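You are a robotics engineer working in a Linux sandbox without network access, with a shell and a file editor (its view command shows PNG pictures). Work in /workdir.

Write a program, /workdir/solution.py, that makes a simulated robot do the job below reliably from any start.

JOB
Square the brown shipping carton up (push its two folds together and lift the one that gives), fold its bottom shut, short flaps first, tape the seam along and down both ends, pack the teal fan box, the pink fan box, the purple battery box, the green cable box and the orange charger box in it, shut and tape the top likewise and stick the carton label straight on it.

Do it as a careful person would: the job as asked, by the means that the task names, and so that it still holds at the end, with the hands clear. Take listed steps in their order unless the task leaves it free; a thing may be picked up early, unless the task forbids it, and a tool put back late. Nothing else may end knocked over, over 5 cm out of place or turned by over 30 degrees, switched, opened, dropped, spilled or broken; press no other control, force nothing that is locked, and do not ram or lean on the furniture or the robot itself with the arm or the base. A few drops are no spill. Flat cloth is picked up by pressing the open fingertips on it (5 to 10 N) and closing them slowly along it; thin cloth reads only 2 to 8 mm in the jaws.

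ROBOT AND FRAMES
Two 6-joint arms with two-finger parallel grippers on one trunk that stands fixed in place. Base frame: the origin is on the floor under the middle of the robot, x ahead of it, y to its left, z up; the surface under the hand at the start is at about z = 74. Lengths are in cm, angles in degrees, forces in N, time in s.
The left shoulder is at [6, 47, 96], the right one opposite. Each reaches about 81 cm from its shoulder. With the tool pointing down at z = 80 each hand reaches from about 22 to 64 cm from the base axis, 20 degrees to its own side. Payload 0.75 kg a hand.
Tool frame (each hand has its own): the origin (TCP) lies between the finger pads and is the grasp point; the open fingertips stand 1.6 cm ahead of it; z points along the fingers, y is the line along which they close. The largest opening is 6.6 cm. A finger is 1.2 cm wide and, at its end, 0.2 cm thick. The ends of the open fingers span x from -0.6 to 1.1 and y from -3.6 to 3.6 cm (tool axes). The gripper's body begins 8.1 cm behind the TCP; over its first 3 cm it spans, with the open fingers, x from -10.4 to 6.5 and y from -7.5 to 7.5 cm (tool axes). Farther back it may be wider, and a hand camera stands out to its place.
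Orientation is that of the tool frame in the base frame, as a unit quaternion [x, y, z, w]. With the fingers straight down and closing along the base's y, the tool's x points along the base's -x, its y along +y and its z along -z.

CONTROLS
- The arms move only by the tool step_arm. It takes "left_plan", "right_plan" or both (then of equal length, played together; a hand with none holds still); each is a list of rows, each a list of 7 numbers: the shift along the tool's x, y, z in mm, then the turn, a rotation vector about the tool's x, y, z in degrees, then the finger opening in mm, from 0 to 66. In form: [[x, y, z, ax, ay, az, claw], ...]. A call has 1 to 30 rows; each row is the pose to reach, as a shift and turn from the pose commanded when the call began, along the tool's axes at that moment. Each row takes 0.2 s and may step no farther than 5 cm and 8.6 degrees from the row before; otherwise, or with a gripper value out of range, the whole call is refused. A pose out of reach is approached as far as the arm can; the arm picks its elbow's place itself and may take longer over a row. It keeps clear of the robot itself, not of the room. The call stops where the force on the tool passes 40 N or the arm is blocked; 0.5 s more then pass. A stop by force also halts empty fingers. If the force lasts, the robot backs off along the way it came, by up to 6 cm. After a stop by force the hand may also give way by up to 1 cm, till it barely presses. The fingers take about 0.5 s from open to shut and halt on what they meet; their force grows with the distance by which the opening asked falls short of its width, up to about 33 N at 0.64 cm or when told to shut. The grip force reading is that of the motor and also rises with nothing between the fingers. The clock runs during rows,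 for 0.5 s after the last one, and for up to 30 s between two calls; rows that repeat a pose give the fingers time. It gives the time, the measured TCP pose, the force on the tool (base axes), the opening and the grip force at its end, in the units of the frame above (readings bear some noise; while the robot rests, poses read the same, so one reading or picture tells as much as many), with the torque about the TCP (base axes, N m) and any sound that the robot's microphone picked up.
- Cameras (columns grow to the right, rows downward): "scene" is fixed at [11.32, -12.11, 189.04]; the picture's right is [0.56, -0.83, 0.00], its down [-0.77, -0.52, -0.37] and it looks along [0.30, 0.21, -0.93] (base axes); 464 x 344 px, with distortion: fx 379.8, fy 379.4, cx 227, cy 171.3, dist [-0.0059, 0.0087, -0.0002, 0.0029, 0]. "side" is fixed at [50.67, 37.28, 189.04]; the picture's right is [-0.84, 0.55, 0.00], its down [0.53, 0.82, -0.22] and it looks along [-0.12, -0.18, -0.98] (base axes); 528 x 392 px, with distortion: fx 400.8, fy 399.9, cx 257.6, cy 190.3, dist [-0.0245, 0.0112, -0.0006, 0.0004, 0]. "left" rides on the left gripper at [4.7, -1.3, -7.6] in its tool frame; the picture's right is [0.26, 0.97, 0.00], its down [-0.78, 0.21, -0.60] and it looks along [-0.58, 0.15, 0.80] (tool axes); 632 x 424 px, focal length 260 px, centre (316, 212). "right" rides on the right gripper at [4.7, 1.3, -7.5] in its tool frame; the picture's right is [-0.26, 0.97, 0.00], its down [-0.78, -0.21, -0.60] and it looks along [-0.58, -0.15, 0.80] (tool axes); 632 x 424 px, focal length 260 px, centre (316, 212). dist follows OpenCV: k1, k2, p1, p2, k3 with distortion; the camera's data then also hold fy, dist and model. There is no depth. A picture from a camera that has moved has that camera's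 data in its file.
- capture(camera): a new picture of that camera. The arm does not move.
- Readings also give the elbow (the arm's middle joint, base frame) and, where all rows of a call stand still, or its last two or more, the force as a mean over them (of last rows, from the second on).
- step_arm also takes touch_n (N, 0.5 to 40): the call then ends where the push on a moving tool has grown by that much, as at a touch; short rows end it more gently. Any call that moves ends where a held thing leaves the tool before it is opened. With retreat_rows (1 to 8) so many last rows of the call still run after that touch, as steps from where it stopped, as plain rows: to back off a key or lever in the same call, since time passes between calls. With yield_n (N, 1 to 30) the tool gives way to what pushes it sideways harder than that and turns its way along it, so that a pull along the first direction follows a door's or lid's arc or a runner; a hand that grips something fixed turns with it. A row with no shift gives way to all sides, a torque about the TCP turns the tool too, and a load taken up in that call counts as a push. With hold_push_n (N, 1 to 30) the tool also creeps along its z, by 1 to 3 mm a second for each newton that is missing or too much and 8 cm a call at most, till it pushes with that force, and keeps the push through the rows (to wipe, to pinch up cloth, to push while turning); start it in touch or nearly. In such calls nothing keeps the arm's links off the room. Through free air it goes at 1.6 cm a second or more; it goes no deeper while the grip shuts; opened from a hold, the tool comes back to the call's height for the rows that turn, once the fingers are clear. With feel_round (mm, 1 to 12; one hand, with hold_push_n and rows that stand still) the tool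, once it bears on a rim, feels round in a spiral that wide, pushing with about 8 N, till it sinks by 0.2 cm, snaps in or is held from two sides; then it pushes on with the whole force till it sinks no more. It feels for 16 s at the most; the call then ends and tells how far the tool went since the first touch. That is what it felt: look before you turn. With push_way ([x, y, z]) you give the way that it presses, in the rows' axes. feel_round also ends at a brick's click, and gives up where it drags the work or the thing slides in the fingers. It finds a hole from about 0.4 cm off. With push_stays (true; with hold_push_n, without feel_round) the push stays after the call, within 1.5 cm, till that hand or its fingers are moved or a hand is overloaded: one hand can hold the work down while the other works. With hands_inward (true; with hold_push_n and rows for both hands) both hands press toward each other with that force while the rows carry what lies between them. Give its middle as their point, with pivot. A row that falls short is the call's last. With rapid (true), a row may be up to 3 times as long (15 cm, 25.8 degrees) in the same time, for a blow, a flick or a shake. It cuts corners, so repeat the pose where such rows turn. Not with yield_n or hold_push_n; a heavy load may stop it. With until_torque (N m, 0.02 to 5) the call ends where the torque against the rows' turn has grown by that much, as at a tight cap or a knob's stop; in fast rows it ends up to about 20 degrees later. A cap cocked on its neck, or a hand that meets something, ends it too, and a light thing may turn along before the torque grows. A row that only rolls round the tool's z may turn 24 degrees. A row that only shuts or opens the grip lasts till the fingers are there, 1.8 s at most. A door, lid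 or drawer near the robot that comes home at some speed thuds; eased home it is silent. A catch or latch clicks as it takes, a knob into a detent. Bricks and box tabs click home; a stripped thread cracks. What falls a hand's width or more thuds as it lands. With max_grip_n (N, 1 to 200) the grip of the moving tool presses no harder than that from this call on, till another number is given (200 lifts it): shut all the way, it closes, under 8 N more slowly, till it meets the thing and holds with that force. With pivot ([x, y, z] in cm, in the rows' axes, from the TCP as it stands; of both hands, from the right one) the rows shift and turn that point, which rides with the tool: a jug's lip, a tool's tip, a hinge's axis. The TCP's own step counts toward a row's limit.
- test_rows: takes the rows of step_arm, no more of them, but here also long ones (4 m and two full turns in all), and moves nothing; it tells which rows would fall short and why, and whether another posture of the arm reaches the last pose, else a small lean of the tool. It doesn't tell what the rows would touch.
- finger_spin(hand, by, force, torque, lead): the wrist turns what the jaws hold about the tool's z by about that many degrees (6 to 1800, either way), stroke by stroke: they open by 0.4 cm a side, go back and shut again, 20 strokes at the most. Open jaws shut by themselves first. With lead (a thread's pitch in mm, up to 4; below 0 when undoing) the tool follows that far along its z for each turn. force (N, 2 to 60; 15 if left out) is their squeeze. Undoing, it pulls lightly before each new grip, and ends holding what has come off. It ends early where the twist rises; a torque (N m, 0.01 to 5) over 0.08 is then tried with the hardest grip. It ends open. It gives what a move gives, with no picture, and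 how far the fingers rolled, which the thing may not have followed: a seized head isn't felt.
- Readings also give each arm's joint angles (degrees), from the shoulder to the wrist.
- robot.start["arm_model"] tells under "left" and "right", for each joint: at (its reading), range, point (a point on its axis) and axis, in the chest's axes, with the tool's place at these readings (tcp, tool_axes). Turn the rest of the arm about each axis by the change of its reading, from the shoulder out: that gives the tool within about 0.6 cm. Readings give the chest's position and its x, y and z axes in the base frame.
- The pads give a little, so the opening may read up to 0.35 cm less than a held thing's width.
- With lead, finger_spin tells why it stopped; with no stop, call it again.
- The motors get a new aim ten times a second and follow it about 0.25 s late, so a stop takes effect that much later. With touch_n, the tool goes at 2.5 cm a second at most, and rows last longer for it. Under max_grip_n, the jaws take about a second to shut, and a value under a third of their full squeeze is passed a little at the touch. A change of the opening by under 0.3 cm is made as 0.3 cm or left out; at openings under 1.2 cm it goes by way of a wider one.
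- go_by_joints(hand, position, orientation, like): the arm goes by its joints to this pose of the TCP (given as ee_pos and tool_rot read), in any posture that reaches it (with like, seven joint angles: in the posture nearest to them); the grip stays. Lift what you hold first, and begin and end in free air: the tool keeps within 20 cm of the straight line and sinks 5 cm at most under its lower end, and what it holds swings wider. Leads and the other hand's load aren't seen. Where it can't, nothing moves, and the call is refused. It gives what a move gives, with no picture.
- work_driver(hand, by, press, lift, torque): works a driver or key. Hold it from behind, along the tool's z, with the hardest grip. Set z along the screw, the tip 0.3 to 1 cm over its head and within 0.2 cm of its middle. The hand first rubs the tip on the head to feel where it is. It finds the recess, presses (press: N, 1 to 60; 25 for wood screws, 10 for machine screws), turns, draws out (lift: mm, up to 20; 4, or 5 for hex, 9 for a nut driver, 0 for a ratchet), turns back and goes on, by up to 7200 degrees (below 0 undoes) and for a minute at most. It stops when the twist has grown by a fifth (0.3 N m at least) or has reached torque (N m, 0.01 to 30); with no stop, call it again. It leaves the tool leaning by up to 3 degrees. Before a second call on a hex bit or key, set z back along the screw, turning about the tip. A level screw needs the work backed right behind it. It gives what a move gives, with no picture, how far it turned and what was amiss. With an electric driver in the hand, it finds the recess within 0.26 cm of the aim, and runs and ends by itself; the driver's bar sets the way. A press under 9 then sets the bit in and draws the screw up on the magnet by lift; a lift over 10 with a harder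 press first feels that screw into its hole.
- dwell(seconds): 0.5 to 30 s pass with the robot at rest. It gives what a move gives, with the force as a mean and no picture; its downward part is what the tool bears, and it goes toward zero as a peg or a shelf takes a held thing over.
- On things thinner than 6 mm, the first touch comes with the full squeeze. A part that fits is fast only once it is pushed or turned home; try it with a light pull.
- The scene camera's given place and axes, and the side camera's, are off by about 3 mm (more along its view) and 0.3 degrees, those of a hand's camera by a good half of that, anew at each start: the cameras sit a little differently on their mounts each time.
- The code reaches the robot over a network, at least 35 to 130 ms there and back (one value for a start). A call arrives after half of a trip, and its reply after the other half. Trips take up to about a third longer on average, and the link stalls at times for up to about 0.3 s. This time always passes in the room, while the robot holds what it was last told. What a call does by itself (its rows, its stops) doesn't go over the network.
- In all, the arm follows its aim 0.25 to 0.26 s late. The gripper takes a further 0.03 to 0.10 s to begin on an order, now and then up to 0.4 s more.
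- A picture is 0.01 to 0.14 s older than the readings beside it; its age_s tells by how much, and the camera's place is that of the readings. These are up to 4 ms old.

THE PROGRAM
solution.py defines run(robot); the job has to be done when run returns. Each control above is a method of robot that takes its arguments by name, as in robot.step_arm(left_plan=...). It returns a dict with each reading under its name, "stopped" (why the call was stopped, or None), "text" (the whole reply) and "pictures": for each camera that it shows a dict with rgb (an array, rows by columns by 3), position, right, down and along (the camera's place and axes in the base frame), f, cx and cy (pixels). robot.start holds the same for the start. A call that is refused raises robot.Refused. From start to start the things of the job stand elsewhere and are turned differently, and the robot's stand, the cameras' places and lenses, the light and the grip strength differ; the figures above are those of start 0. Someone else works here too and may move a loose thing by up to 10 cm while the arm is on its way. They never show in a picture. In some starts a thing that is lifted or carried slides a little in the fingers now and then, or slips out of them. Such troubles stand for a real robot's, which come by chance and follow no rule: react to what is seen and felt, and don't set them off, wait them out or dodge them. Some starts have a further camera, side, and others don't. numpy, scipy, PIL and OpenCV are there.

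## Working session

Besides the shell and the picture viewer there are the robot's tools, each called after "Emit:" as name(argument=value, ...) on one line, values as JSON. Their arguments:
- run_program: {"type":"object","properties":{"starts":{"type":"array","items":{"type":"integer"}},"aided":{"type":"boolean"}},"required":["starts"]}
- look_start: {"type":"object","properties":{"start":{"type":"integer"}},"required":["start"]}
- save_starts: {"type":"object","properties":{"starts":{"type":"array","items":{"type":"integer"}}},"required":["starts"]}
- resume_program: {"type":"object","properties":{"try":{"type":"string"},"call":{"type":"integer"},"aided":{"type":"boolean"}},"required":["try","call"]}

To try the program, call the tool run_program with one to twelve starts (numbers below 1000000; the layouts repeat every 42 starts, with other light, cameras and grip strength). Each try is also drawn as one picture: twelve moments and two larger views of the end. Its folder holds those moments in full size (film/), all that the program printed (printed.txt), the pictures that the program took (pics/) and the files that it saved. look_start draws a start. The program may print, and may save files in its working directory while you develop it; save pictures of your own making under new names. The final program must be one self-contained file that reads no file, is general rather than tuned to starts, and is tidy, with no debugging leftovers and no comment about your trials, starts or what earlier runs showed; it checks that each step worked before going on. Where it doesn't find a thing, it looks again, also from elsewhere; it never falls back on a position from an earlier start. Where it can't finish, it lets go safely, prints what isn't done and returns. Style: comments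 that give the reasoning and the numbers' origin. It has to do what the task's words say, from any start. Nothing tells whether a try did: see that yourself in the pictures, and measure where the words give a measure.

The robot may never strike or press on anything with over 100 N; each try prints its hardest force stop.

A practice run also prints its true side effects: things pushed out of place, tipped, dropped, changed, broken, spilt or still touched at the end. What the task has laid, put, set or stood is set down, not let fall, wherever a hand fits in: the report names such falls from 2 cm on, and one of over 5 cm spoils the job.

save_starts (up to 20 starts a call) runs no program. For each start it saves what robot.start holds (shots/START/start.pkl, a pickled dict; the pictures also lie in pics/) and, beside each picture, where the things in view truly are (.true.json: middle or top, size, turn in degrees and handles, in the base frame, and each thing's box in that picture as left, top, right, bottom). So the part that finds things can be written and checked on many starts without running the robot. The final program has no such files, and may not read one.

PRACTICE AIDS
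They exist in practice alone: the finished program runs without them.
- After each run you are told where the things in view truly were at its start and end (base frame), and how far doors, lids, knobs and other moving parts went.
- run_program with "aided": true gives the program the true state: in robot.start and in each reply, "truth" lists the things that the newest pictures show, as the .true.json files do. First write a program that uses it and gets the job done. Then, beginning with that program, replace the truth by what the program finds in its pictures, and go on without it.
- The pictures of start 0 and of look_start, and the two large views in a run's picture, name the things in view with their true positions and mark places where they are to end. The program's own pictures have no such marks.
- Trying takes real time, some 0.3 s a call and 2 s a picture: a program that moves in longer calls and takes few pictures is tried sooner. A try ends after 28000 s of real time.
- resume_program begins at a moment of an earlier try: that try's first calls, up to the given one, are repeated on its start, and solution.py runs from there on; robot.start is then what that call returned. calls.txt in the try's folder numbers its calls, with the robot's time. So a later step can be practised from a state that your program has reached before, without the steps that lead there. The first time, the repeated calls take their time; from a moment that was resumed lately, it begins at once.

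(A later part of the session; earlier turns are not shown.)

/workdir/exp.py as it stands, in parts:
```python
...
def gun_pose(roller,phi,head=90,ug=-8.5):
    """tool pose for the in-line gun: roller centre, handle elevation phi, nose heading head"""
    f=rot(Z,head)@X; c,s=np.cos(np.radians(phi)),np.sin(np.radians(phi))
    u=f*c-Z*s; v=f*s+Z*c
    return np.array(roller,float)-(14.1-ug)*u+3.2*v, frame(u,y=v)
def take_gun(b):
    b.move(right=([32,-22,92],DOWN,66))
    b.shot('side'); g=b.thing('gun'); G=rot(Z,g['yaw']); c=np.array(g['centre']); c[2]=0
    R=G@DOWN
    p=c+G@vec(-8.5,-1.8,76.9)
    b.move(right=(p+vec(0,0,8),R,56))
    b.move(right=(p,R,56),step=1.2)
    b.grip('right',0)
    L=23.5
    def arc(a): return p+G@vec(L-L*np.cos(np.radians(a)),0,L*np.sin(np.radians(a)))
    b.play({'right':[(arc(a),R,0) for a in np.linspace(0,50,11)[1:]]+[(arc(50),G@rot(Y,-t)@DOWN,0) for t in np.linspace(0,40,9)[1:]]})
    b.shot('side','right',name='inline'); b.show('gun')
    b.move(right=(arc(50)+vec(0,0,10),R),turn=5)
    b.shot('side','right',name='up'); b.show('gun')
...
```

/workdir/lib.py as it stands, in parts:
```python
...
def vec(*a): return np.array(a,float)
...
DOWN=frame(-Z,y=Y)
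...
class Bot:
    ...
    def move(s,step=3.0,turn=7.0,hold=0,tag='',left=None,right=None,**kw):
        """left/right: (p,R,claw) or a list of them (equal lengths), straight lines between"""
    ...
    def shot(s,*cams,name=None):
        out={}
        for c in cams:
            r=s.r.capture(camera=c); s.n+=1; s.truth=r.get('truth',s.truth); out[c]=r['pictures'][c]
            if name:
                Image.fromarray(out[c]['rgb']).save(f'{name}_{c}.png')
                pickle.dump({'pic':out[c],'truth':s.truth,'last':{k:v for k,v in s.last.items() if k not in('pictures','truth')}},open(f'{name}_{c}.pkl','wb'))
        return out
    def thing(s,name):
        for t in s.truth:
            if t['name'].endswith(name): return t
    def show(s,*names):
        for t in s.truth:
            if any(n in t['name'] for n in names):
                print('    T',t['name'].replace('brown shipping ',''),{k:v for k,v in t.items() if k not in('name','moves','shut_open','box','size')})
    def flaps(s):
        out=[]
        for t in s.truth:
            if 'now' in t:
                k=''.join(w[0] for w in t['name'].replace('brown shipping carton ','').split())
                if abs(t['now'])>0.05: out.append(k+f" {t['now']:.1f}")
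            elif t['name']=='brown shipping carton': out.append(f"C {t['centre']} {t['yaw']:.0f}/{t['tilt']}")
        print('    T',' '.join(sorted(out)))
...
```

Emit:
resume_program(try="030_start13", call=88, aided=true)

```text
start 13: the program ran to its end; ended at 160 s after 22 calls; force stops 0; side effects: set carton back bottom is still touched; set carton front bottom is still touched; picture: runs/047_start13/film.png
truly, at the start (base frame, cm): brown shipping carton middle [31.7, 21.4, 74.2], turned -85.0 degrees; teal fan box middle [54.3, 35.9, 77.3], turned 176.0 degrees; brown shipping carton inside top [27.3, 21.0, 83.3], turned -85.0 degrees; pink fan box middle [52.5, 50.7, 77.3], turned -108.0 degrees; purple battery box middle [24.6, 47.3, 75.2], turned 79.0 degrees; green cable box middle [35.6, 38.8, 75.2], turned -166.0 degrees; orange charger box middle [32.9, 48.0, 75.7], turned -128.0 degrees; carton label middle [59.6, -34.6, 81.5], turned -96.0 degrees; brown shipping carton back wall middle [33.1, 3.4, 75.2], turned to 178.0 degrees (shut 90.0, open 0.0); brown shipping carton back bottom flap middle [23.5, 2.7, 75.2], turned to 0.0 degrees (shut 90.0, open 0.0); brown shipping carton right wall middle [33.4, -0.1, 74.5], turned to 2.0 degrees (shut 90.0, open 0.0); brown shipping carton right bottom flap middle [24.2, -0.8, 74.5], turned to -0.0 degrees (shut 90.0, open 0.0); brown shipping carton back top flap middle [42.7, 4.2, 75.2], turned to 0.0 degrees (shut 90.0, open 0.0); brown shipping carton right top flap middle [42.6, 0.7, 74.5], turned to -0.0 degrees (shut 90.0, open 0.0); brown shipping carton front bottom flap middle [22.1, 20.6, 74.2], turned to 0.0 degrees (shut 90.0, open 0.0); brown shipping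 carton left wall middle [31.4, 24.9, 74.9], turned to 2.0 degrees (shut 90.0, open 0.0)
truly, at the end (base frame, cm): brown shipping carton middle [22.3, -1.4, 88.1], turned -91.0 degrees; teal fan box middle [54.7, 35.8, 77.3], turned 177.0 degrees; brown shipping carton inside top [31.5, -1.5, 92.6], turned -91.0 degrees; pink fan box middle [52.5, 50.7, 77.3], turned -108.0 degrees; purple battery box middle [24.6, 47.3, 75.2], turned 79.0 degrees; green cable box middle [35.6, 38.8, 75.2], turned -166.0 degrees; orange charger box middle [32.9, 48.0, 75.7], turned -128.0 degrees; carton label middle [59.6, -34.6, 81.5], turned -96.0 degrees; brown shipping carton left bottom flap middle [31.5, 6.5, 92.8], turned to 89.7 degrees (shut 90.0, open 0.0); brown shipping carton back bottom flap middle [36.1, -1.8, 93.4], turned to 88.2 degrees (shut 90.0, open 0.0); brown shipping carton front bottom flap middle [26.9, -1.5, 93.2], turned to 89.5 degrees (shut 90.0, open 0.0); brown shipping carton left wall middle [31.7, 11.0, 88.1], turned to 89.2 degrees (shut 90.0, open 0.0); brown shipping carton back wall middle [40.7, -1.9, 88.1], turned to 90.8 degrees (shut 90.0, open 0.0); brown shipping carton right bottom flap middle [31.5, -9.8, 92.8], turned to 89.7 degrees (shut 90.0, open 0.0); brown shipping carton left top flap middle [31.7, 11.0, 78.9], turned to -0.0 degrees (shut 90.0, open 0.0); brown shipping carton back top flap middle [40.6, -1.9, 78.5], turned to 1.1 degrees (shut 90.0, open 0.0)
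truly, parts that move: brown shipping carton back wall turns from 90 (shut) to 0 (open) degrees: 178 at the start, 88.5 to 178 on the way, 90.8 at the end; brown shipping carton back bottom flap turns from 90 (shut) to 0 (open) degrees: 0 at the start, -0.3 to 88.2 on the way, 88.2 at the end; brown shipping carton right wall turns from 90 (shut) to 0 (open) degrees: 2 at the start, 2 to 91.5 on the way, 89.2 at the end; brown shipping carton right bottom flap turns from 90 (shut) to 0 (open) degrees: -0 at the start, -0 to 107.8 on the way, 89.7 at the end; brown shipping carton back top flap turns from 90 (shut) to 0 (open) degrees: 0 at the start, 0 to 1.1 on the way, 1.1 at the end; brown shipping carton right top flap turns from 90 (shut) to 0 (open) degrees: -0 at the start, -0 to -0 on the way, -0 at the end; brown shipping carton front bottom flap turns from 90 (shut) to 0 (open) degrees: 0 at the start, 0 to 90.3 on the way, 89.5 at the end; brown shipping carton left wall turns from 90 (shut) to 0 (open) degrees: 2 at the start, 2 to 91.5 on the way, 89.2 at the end
    T C [21.7, -1.8, 88.1] -90/90 bbf -0.3 bw 91.3 fbf 0.1 lbf 51.0 lw 88.7 rbf 54.0 rw 88.7
#2  L p[22.8 11.0 99.5] e[-0.2 0.5 0.6] r[-1 -1 -0] F[-1 3 0] op 6.6/0 R p[34.8 -11.4 101.2] e[-0.1 -0.1 1.2] r[1 -1 -0] F[1 -1 2] op 0.0/26
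#3  L p[23.4 8.2 93.8] e[0.5 -0.5 2.4] r[-3 -5 -1] F[-3 6 14] op 6.6/0 R p[34.8 -11.2 92.5] e[0.3 0.4 1.8] r[2 -2 0] F[-0 -1 8] op 0.0/26
    T C [22.0, -1.8, 88.1] -90/90 bbf -0.3 bw 91.4 fbf 0.1 lbf 110.6 lw 88.6 rbf 106.3 rw 88.6
#5  L p[28.5 6.4 96.5] e[-0.8 -0.6 2.4] r[-3 -3 -2] F[-5 4 14] op 6.5/0
    T C [22.3, -2.1, 88.1] -90/90 bbf -0.3 bw 90.4 fbf 53.0 lbf 95.9 lw 89.6 rbf 106.2 rw 89.6
#7  L p[28.9 6.5 95.5] e[-0.5 -1.1 2.4] r[-3 -1 -1] F[1 -6 11] op 4.1/0
    T C [22.3, -2.1, 88.1] -90/90 bbf -0.3 bw 90.5 fbf 67.2 lbf 95.7 lw 89.5 rbf 106.2 rw 89.5
#9  L p[29.6 7.2 96.0] e[-0.5 -0.8 1.8] r[-2 -0 -0] F[0 -3 7] op 5.6/2
    T C [22.5, -1.7, 88.1] -91/90 bbf -0.3 bw 90.6 fbf 62.9 lbf 88.5 lw 89.4 rbf 106.4 rw 89.4
#11  L p[30.7 7.8 94.8] e[0.6 -0.9 3.3] r[-4 0 2] F[1 -1 18] op 6.0/0
    T C [22.5, -1.7, 88.1] -91/90 bbf -0.3 bw 90.6 fbf 90.3 lbf 90.0 lw 89.4 rbf 106.4 rw 89.4
#13  R p[27.0 -9.7 95.4] e[1.0 0.2 3.0] r[3 -3 -0] F[-1 -7 22] op 0.0/27
    T C [22.9, -1.7, 88.1] -91/90 bbf -0.3 bw 90.6 fbf 90.3 lbf 90.0 lw 89.4 rbf 90.0 rw 89.4
#15  L p[30.6 14.8 101.9] e[0.0 -0.1 0.5] r[-1 -1 0] F[3 -2 -1] op 6.6/0
#17  L p[41.0 3.7 101.6] e[-0.3 0.2 1.0] r[-1 -0 -0] F[-4 3 -1] op 6.6/0
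    T C [23.0, -1.6, 88.1] -91/90 bbf -0.3 bw 90.8 fbf 90.3 lbf 90.0 lw 89.2 rbf 90.0 rw 89.2
#19  L p[32.7 4.0 95.0] e[0.8 -0.2 2.4] r[-3 -3 -0] F[3 -3 8] op 6.6/1
    T C [22.5, -1.4, 88.1] -91/90 bbf 85.6 bw 90.8 fbf 90.3 lbf 90.0 lw 89.2 rbf 90.0 rw 89.2
#21  R p[23.5 -12.8 107.9] e[0.0 -0.3 -0.4] r[-0 -1 -0] F[1 1 -3] op 6.6/0
    T C [22.3, -1.4, 88.1] -91/90 bbf 88.2 btf 1.1 bw 90.8 fbf 89.5 lbf 89.7 lw 89.2 rbf 89.7
```

```bash
cd /workdir; tail -3 runs/047_start13/calls.txt; python3 - <<'E'
s=open('exp.py').read()
s=s.replace("""def take_gun(b):
    b.move(right=([32,-22,92],DOWN,66))
    b.shot('side'); g=b.thing('gun'); G""","""def take_gun(b,g=None):
    b.move(right=[([28,-26,106],DOWN,66),([31,-30,92],DOWN,66)])
    if g is None: b.shot('side'); g=b.thing('gun')
    G""")
open('exp.py','w').write(s)
E
cat > solution.py <<'E'
import sys
sys.path.insert(0,'/workdir')
from exp import *
def run(robot):
    b=Bot(robot); b.quiet=False
    peek=lambda n:(b.shot('side','scene','right','left',name=n),b.flaps(),b.show('tape'))
    take_gun(b,{'yaw':11,'centre':[39.1,-28.4,76.9]})
    p,R=b.cmd['right']
    b.move(right=[(vec(33,-30,116),DOWN),gun_pose(vec(31.5,-16,99),45),gun_pose(vec(31.5,-4,98),45)],turn=5); peek('a')
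E
python3 dry.py 047
```

```text
108 156.4 s capture
109 159.5 s step_arm
110 159.6 s capture
dry ok 15 calls 17 s; last call of runs/047_start13 110 159.6 s capture
```

Emit:
resume_program(try="047_start13", call=109, aided=true)

```text
start 13: the program ran to its end; ended at 179 s after 15 calls; force stops 0; side effects: set carton back bottom is still touched; set carton front bottom is still touched; set gun is still touched; picture: runs/048_start13/film.png
truly, at the start (base frame, cm): brown shipping carton middle [31.7, 21.4, 74.2], turned -85.0 degrees; teal fan box middle [54.3, 35.9, 77.3], turned 176.0 degrees; brown shipping carton inside top [27.3, 21.0, 83.3], turned -85.0 degrees; pink fan box middle [52.5, 50.7, 77.3], turned -108.0 degrees; purple battery box middle [24.6, 47.3, 75.2], turned 79.0 degrees; green cable box middle [35.6, 38.8, 75.2], turned -166.0 degrees; orange charger box middle [32.9, 48.0, 75.7], turned -128.0 degrees; carton label middle [59.6, -34.6, 81.5], turned -96.0 degrees; brown shipping carton back wall middle [33.1, 3.4, 75.2], turned to 178.0 degrees (shut 90.0, open 0.0); brown shipping carton back bottom flap middle [23.5, 2.7, 75.2], turned to 0.0 degrees (shut 90.0, open 0.0); brown shipping carton right wall middle [33.4, -0.1, 74.5], turned to 2.0 degrees (shut 90.0, open 0.0); brown shipping carton right bottom flap middle [24.2, -0.8, 74.5], turned to -0.0 degrees (shut 90.0, open 0.0); brown shipping carton back top flap middle [42.7, 4.2, 75.2], turned to 0.0 degrees (shut 90.0, open 0.0); brown shipping carton right top flap middle [42.6, 0.7, 74.5], turned to -0.0 degrees (shut 90.0, open 0.0); brown shipping carton front bottom flap middle [22.1, 20.6, 74.2], turned to 0.0 degrees (shut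 90.0, open 0.0); brown shipping carton left wall middle [31.4, 24.9, 74.9], turned to 2.0 degrees (shut 90.0, open 0.0)
truly, at the end (base frame, cm): brown shipping carton middle [22.2, -1.4, 88.1], turned -91.0 degrees; teal fan box middle [54.7, 35.8, 77.3], turned 177.0 degrees; brown shipping carton inside top [31.4, -1.5, 92.6], turned -91.0 degrees; pink fan box middle [52.5, 50.7, 77.3], turned -108.0 degrees; purple battery box middle [24.6, 47.3, 75.2], turned 79.0 degrees; green cable box middle [35.6, 38.8, 75.2], turned -166.0 degrees; orange charger box middle [32.9, 48.0, 75.7], turned -128.0 degrees; carton label middle [59.6, -34.6, 81.5], turned -96.0 degrees; brown shipping carton left bottom flap middle [31.5, 6.5, 92.8], turned to 89.7 degrees (shut 90.0, open 0.0); brown shipping carton back bottom flap middle [36.0, -1.8, 93.3], turned to 89.1 degrees (shut 90.0, open 0.0); brown shipping carton front bottom flap middle [26.8, -1.5, 93.2], turned to 89.8 degrees (shut 90.0, open 0.0); red tape gun middle [31.2, -10.7, 111.1], turned 90.0 degrees; brown shipping carton back wall middle [40.6, -1.9, 88.1], turned to 90.7 degrees (shut 90.0, open 0.0); brown shipping carton right bottom flap middle [31.4, -9.8, 92.8], turned to 89.7 degrees (shut 90.0, open 0.0); brown shipping carton back top flap middle [40.6, -1.9, 78.5], turned to 0.7 degrees (shut 90.0, open 0.0); brown shipping carton right wall middle [31.3, -14.3, 88.1], turned to 89.3 degrees (shut 90.0, open 0.0)
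truly, parts that move: brown shipping carton back wall turns from 90 (shut) to 0 (open) degrees: 178 at the start, 88.5 to 178 on the way, 90.7 at the end; brown shipping carton back bottom flap turns from 90 (shut) to 0 (open) degrees: 0 at the start, -0.3 to 89.1 on the way, 89.1 at the end; brown shipping carton right wall turns from 90 (shut) to 0 (open) degrees: 2 at the start, 2 to 91.5 on the way, 89.3 at the end; brown shipping carton right bottom flap turns from 90 (shut) to 0 (open) degrees: -0 at the start, -0 to 107.8 on the way, 89.7 at the end; brown shipping carton back top flap turns from 90 (shut) to 0 (open) degrees: 0 at the start, 0 to 1.1 on the way, 0.7 at the end; brown shipping carton right top flap turns from 90 (shut) to 0 (open) degrees: -0 at the start, -0 to -0 on the way, -0 at the end; brown shipping carton front bottom flap turns from 90 (shut) to 0 (open) degrees: 0 at the start, 0 to 90.3 on the way, 89.8 at the end; brown shipping carton left wall turns from 90 (shut) to 0 (open) degrees: 2 at the start, 2 to 91.5 on the way, 89.3 at the end
#1  R p[31.4 -30.0 92.7] e[0.4 0.0 0.7] r[1 -1 0] F[-0 0 2] op 6.6/0
#2  R p[31.5 -31.5 85.7] e[0.4 0.3 0.8] r[1 -1 -0] F[1 -0 2] op 5.6/0
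#3  R p[31.7 -31.4 77.6] e[0.6 0.4 0.7] r[1 -1 -0] F[1 -0 2] op 5.6/0
#4 grip R p[31.7 -31.4 77.5] e[0.6 0.4 0.6] r[1 -1 0] F[2 1 4] op 2.2/33
#5  R p[39.2 -30.3 94.6] e[-0.1 -0.2 -0.3] r[0 1 -1] F[2 3 -3] op 2.2/33
    T red tape gun {'centre': [45.4, -28.5, 87.2], 'yaw': 9.0, 'tilt': 50, 'foot_top_z': [73.4, 101.0], 'handles': [[39.7, -31.1, 94.3]]}
#8  R p[39.0 -30.5 105.0] e[-0.4 -0.3 0.0] r[1 -1 0] F[-4 -2 -6] op 2.2/33
    T red tape gun {'centre': [38.7, -28.5, 95.7], 'yaw': 83.0, 'tilt': 89, 'foot_top_z': [80.0, 111.3], 'handles': [[38.9, -30.6, 104.9]]}
#11  R p[30.9 -18.4 116.0] e[-0.6 -0.7 -0.2] r[-0 0 0] F[-3 -2 -6] op 2.2/33
    T C [22.2, -1.4, 88.1] -91/90 bbf 89.1 btf 0.7 bw 90.7 fbf 89.8 lbf 89.7 rbf 89.7 rw 89.3
    T red tape gun {'centre': [31.2, -10.7, 111.1], 'yaw': 90.0, 'tilt': 91, 'foot_top_z': [95.9, 126.4], 'handles': [[31.1, -18.6, 116.4]]}
```

```bash
cd /workdir; ls; cat lib.py; cat solution.py
```

```text
__pycache__
crop.sh
dry.py
exp.py
hand.py
last.sh
lib.py
lib0.py
pics
runs
shots
solution.py
start0
tmp
import numpy as np, time, json, pickle
from scipy.spatial.transform import Rotation as Rot
from PIL import Image
np.set_printoptions(precision=2,suppress=True,linewidth=200)
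X,Y,Z=np.eye(3)
def vec(*a): return np.array(a,float)
def unit(v):
    v=np.array(v,float); return v/np.linalg.norm(v)
def rot(axis,deg): return Rot.from_rotvec(unit(axis)*np.radians(deg)).as_matrix()
def rotvec(R): return np.degrees(Rot.from_matrix(R).as_rotvec())
def frame(z,x=None,y=None):
    z=unit(z)
    if x is not None:
        x=np.array(x,float); x=unit(x-z*(x@z)); y=np.cross(z,x)
    else:
        y=np.array(y,float); y=unit(y-z*(y@z)); x=np.cross(y,z)
    return np.column_stack([x,y,z])
DOWN=frame(-Z,y=Y)
SIDE={'left':-1,'right':1}
LIM=np.array([[-175,175],[-104,70],[2,178],[-175,175],[-105,126],[-175,175]],float)
RC=np.column_stack([-Z,Y,X])
UP,UPOFF,FORE,HAND=30.594,11.31,30.0,20.0
def shoulder(h): return vec(6,-47*SIDE[h],96)
def fk(h,q,all=False):
    s=SIDE[h]
    R=rot(Z,s*q[0]); e=shoulder(h)+R@rot(Y,q[1]+UPOFF)@Z*UP
    R=R@rot(Y,q[1]+q[2]-90); w=e+R@X*FORE
    R=R@rot(X,s*q[3])@rot(Y,q[4])@rot(X,s*q[5])
    if all: return e,w,w+R@X*HAND,R@RC
    return w+R@X*HAND,R@RC
def ik(h,p,R):
    s=SIDE[h]; w=np.array(p)-R[:,2]*HAND-shoulder(h)
    r=np.hypot(w[0],w[1]); d=np.hypot(r,w[2])
    if d>=UP+FORE or d<5: return []
    psi=np.degrees(np.arctan2(w[1],w[0]))
    up=np.arctan2(w[2],r)+np.arccos((UP**2+d*d-FORE**2)/(2*UP*d))
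    q1=90-np.degrees(up)-UPOFF
    fp=np.degrees(np.arctan2(w[2]-UP*np.sin(up),r-UP*np.cos(up)))
    q2=90-q1-fp
    M=(rot(Z,psi)@rot(Y,-fp)).T@R@RC.T
    b=np.degrees(np.arccos(np.clip(M[0,0],-1,1)))
    a=np.degrees(np.arctan2(M[1,0],-M[2,0])); c=np.degrees(np.arctan2(M[0,1],M[0,2]))
    wrap=lambda x:(x+180)%360-180
    return [vec(s*psi,q1,q2,s*a,b,s*c),vec(s*psi,q1,q2,s*wrap(a+180),-b,s*wrap(c+180))]
def margin(q): return float(np.min(np.minimum(q-LIM[:,0],LIM[:,1]-q)))
def cam_axes(h):
    s=SIDE[h]
    C=np.column_stack([[-0.26*s,0.97,0],[-0.78,-0.21*s,-0.6],[-0.58,-0.15*s,0.8]])
    u,_,vt=np.linalg.svd(C); return u@vt, vec(4.7,1.3*s,-7.55)
def look_pose(h,cam,target,down=X,pix=(316,110)):
    C,o=cam_axes(h)
    ray=unit([pix[0]-316,pix[1]-212,260])
    R=frame(np.array(target,float)-cam,y=down)@frame(ray,y=Y).T@C.T
    return np.array(cam,float)-R@o,R
def interp(a,b,t):
    return a[0]+(b[0]-a[0])*t, a[1]@Rot.from_rotvec(Rot.from_matrix(a[1].T@b[1]).as_rotvec()*t).as_matrix()
def read_log(f):
    L=[]
    with open(f,'rb') as fh:
        try:
            while True: L.append(pickle.load(fh))
        except EOFError: pass
    return L
class Bot:
    def __init__(s,robot):
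        s.r=robot; s.last=robot.start; s.cmd={}; s.claw={}; s.n=0; s.truth=robot.start.get('truth',[])
        if 'left_ee_pos' not in s.last: s.last=robot.dwell(seconds=0.5); s.n+=1
        for h in SIDE:
            s.cmd[h]=s.pose(h); s.claw[h]=s.last[h+'_opening']*10
            if s.last[h+'_grasp_force']>5 : s.claw[h]=0
        if s.last['clock']>0.6: s.restore()
    def restore(s):
        import glob
        best=None
        for f in sorted(glob.glob('/workdir/runs/*/log.pkl'))[::-1][:40]:
            for l in read_log(f):
                d=sum(np.abs(np.subtract(l['last'][h+'_ee_pos'],s.last[h+'_ee_pos'])).sum() for h in SIDE)+abs(l['last']['clock']-s.last['clock'])*0.1
                if best is None or d<best[0]: best=(d,l)
            if best and best[0]<0.05: break
        if best and best[0]<0.8:
            l=best[1]; s.claw=dict(l.get('claw',s.claw))
            if not l['last']['stopped']: s.cmd=dict(l['cmd'])
        else: print('NOT RESTORED',best and best[0])
    def pose(s,h):
        return np.array(s.last[h+'_ee_pos'],float),Rot.from_quat(s.last[h+'_tool_rot']).as_matrix()
    def q(s,h): return np.delete(s.last[h+'_joint angles'],2)
    def force(s,h): return np.array(s.last[h+'_ft_force'])
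    quiet=False
    def report(s,hands,tag=''):
        with open('log.pkl','ab') as fh: pickle.dump({'n':s.n,'tag':tag,'hands':list(hands),'cmd':dict(s.cmd),'claw':dict(s.claw),'last':{k:v for k,v in s.last.items() if k not in('pictures','truth','text')}},fh)
        if s.quiet and not s.last['stopped']: return
        f=lambda v,n=1:' '.join(f'{x:.{n}f}' for x in v)
        out=f"#{s.n} {tag}"
        for h in hands:
            q,Q=s.pose(h); p,R=s.cmd[h]
            out+=f" {h[0].upper()} p[{f(q)}] e[{f(q-p)}] r[{f(rotvec(Q@R.T),0)}] F[{f(s.force(h),0)}] op {s.last[h+'_opening']:.1f}/{s.last[h+'_grasp_force']:.0f}"
        print(out+(' STOP' if s.last['stopped'] else ''))
    def play(s,paths,tag='',sync=False,**kw):
        """paths: hand -> list of (p,R,claw), one per row"""
        n=max(len(v) for v in paths.values())
        for k in range(0,n,30):
            plans={};ends={}
            for h,path in paths.items():
                path=(list(path)+[path[-1]]*n)[:n][k:k+30]
                p0,R0=s.cmd[h]
                plans[h+'_plan']=[[*map(float,R0.T@(p-p0)*10),*map(float,rotvec(R0.T@R)),float(c)] for p,R,c in path]
                ends[h]=path[-1]
            s.last=s.r.step_arm(**plans,**kw); s.n+=1
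            s.truth=s.last.get('truth',s.truth)
            for h,(p,R,c) in ends.items(): s.cmd[h]=(np.array(p,float),R); s.claw[h]=c
            s.report(paths,tag)
            extra=[k for k in s.last if k not in KNOWN and k!='stops so far' and not k.endswith("tool's z of")]
            if extra: print('   ',{k:str(s.last[k])[:90] for k in extra})
            for h in SIDE:
                if s.last['stopped'] or (sync and h in paths) or any(k.startswith(h+' hand out of reach') for k in s.last): s.cmd[h]=s.pose(h)
            if s.last['stopped']: break
        return s.last
    def move(s,step=3.0,turn=7.0,hold=0,tag='',left=None,right=None,**kw):
        """left/right: (p,R,claw) or a list of them (equal lengths), straight lines between"""
        goals={h:(g if isinstance(g,list) else [g]) for h,g in (('left',left),('right',right)) if g is not None}
        paths={h:[] for h in goals}; cur={h:(*s.cmd[h],s.claw[h]) for h in goals}
        for i in range(max(len(g) for g in goals.values())):
            nxt={}
            n=1
            for h,g in goals.items():
                w=g[min(i,len(g)-1)]; w=tuple(w)+(None,)*(3-len(w))
                nxt[h]=tuple(cur[h][j] if w[j] is None else (np.array(w[j],float) if j<2 else w[j]) for j in range(3))
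                n=max(n,int(np.ceil(np.linalg.norm(nxt[h][0]-cur[h][0])/step-1e-6)),int(np.ceil(np.linalg.norm(rotvec(cur[h][1].T@nxt[h][1]))/turn-1e-6)))
            for h in goals:
                paths[h]+=[(*interp(cur[h],nxt[h],k/n),nxt[h][2]) for k in range(1,n+1)]
            cur=nxt
        for h in paths: paths[h]+=[paths[h][-1]]*hold
        return s.play(paths,tag,**kw)
    def grip(s,h,c,**kw):
        return s.play({h:[(*s.cmd[h],c)]},'grip',**kw)
    def joints(s,h,p,R,like=None):
        kw={} if like is None else {'like':[float(v) for v in np.insert(like,2,0)]}
        s.last=s.r.go_by_joints(hand=h,position=[float(v) for v in p],orientation=[float(v) for v in Rot.from_matrix(R).as_quat()],**kw); s.n+=1
        s.cmd[h]=(np.array(p,float),R); s.report([h],'joints')
    def dwell(s,t):
        s.last=s.r.dwell(seconds=t); s.n+=1; s.truth=s.last.get('truth',s.truth); s.report(SIDE,'dwell')
    def shot(s,*cams,name=None):
        out={}
        for c in cams:
            r=s.r.capture(camera=c); s.n+=1; s.truth=r.get('truth',s.truth); out[c]=r['pictures'][c]
            if name:
                Image.fromarray(out[c]['rgb']).save(f'{name}_{c}.png')
                pickle.dump({'pic':out[c],'truth':s.truth,'last':{k:v for k,v in s.last.items() if k not in('pictures','truth')}},open(f'{name}_{c}.pkl','wb'))
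        return out
    def thing(s,name):
        for t in s.truth:
            if t['name'].endswith(name): return t
    def show(s,*names):
        for t in s.truth:
            if any(n in t['name'] for n in names):
                print('    T',t['name'].replace('brown shipping ',''),{k:v for k,v in t.items() if k not in('name','moves','shut_open','box','size')})
    def flaps(s):
        out=[]
        for t in s.truth:
            if 'now' in t:
                k=''.join(w[0] for w in t['name'].replace('brown shipping carton ','').split())
                if abs(t['now'])>0.05: out.append(k+f" {t['now']:.1f}")
            elif t['name']=='brown shipping carton': out.append(f"C {t['centre']} {t['yaw']:.0f}/{t['tilt']}")
        print('    T',' '.join(sorted(out)))
    def angle(s):
        for n in ('left wall','right wall','back wall'):
            w=s.thing(n)
            if w: return 180-w['now'] if n[0]=='b' else w['now']
KNOWN={'stopped','text','clock','chest position','chest axes','truth','pictures'}|{h+'_'+k for h in SIDE for k in('ee_pos','tool_rot','ft_force','moment','opening','grasp_force','joint angles','elbow','mean force')}
def project(pic,P):
    d=np.atleast_2d(P)-pic['position']
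    z=d@pic['along']; x=d@pic['right']/z; y=d@pic['down']/z
    if 'dist' in pic:
        k1,k2,p1,p2,k3=pic['dist']; r=x*x+y*y; g=1+r*(k1+r*(k2+r*k3))
        x,y=x*g+2*p1*x*y+p2*(r+2*x*x),y*g+p1*(r+2*y*y)+2*p2*x*y
    return np.column_stack([pic['f']*x+pic['cx'],pic.get('fy',pic['f'])*y+pic['cy']])
def ray(pic,u,v):
    x=(u-pic['cx'])/pic['f']; y=(v-pic['cy'])/pic.get('fy',pic['f'])
    return unit(x*np.array(pic['right'])+y*np.array(pic['down'])+np.array(pic['along']))
def on_plane(pic,u,v,z):
    d=ray(pic,u,v); return pic['position']+d*(z-pic['position'][2])/d[2]
def rectify(pic,o,a,b,na,nb,res):
    import cv2
    i,j=np.meshgrid(np.arange(na),np.arange(nb))
    P=o+i.reshape(-1,1)*res*a+j.reshape(-1,1)*res*b
    uv=project(pic,P).astype(np.float32).reshape(nb,na,2)
    return cv2.remap(pic['rgb'],uv[...,0],uv[...,1],cv2.INTER_CUBIC)
def jac(h,q):
    s=SIDE[h]; e,w,p,Rt=fk(h,q,True)
    R=rot(Z,s*q[0]); side=R@Y; Rf=R@rot(Y,q[1]+q[2]-90); Rw=Rf@rot(X,s*q[3])
    ax=[s*Z,side,side,s*(Rf@X),Rw@Y,s*Rt[:,2]]; pt=[shoulder(h),shoulder(h),e,w,w,w]
    return np.array([np.r_[np.cross(a,(p-o)/100),a] for a,o in zip(ax,pt)]).T
def servo(b,want,free=None,n=3,gain=0.9,push=None,**kw):
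    """bring the measured pose to want (hand -> (p,R,claw)); free: hand -> axis left alone"""
    for k in range(n):
        g={}
        for h in want:
            p,R=b.pose(h); pc,Rc=b.cmd[h]
            e=want[h][0]-p
            if free and h in free:
                for a in np.atleast_2d(free[h]): e=e-a*(e@a)
            if push and h in push: e=e+push[h]/gain
            g[h]=(pc+gain*e,Rot.from_rotvec(np.radians(gain*rotvec(want[h][1]@R.T))).as_matrix()@Rc,want[h][2] if len(want[h])>2 else None)
        b.move(**g,step=kw.pop('step',0.6) if 0 else kw.get('step',0.6),**{k:v for k,v in kw.items() if k!='step'})
        if b.last['stopped']: break

KP=vec(77,265,260,44,96,10)
def nearest_ik(h,p,R,like):
    c=ik(h,p,R)
    return min(c,key=lambda q:np.abs(q-like).sum()) if c else None
def loaded(h,p,R,F,like,at=None):
    """command that makes the tool stand at p,R while it pushes with F (base axes) at the point at"""
    q=nearest_ik(h,p,R,like)
    M=np.zeros(3) if at is None else np.cross((at-p)/100,F)
    return fk(h,q+np.degrees(jac(h,q).T@np.r_[F,M]/KP))
def rows_ok(a,b,step,turn):
    return np.linalg.norm(a[0]-b[0])<=step and np.linalg.norm(rotvec(a[1].T@b[1]))<=turn
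def swing(b,step=4.0,turn=8.0,tag='swing',hold=0,**goals):
    """joint-space move; goals: hand -> (q,claw) or list of them"""
    goals={h:(g if isinstance(g,list) else [g]) for h,g in goals.items()}
    cur={h:nearest_ik(h,*b.cmd[h],b.q(h)) for h in goals}
    cur={h:(b.q(h) if q is None else q) for h,q in cur.items()}
    paths={h:[] for h in goals}
    for i in range(max(map(len,goals.values()))):
        nxt={h:g[min(i,len(g)-1)] for h,g in goals.items()}
        n=1
        while True:
            seg={h:[fk(h,cur[h]+(nxt[h][0]-cur[h])*k/n) for k in range(n+1)] for h in goals}
            if all(rows_ok(s[k],s[k+1],step,turn) for s in seg.values() for k in range(n)) and all(np.abs(nxt[h][0]-cur[h]).max()/n<=14 for h in goals): break
            n+=1
        for h in goals: paths[h]+=[(*w,nxt[h][1]) for w in seg[h][1:]]; cur[h]=nxt[h][0]
    for h in paths: paths[h]+=[paths[h][-1]]*hold
    return b.play(paths,tag)
import sys
sys.path.insert(0,'/workdir')
from exp import *
def run(robot):
    b=Bot(robot); b.quiet=False
    peek=lambda n:(b.shot('side','scene','right','left',name=n),b.flaps(),b.show('tape'))
    take_gun(b,{'yaw':11,'centre':[39.1,-28.4,76.9]})
    p,R=b.cmd['right']
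    b.move(right=[(vec(33,-30,116),DOWN),gun_pose(vec(31.5,-16,99),45),gun_pose(vec(31.5,-4,98),45)],turn=5); peek('a')
```

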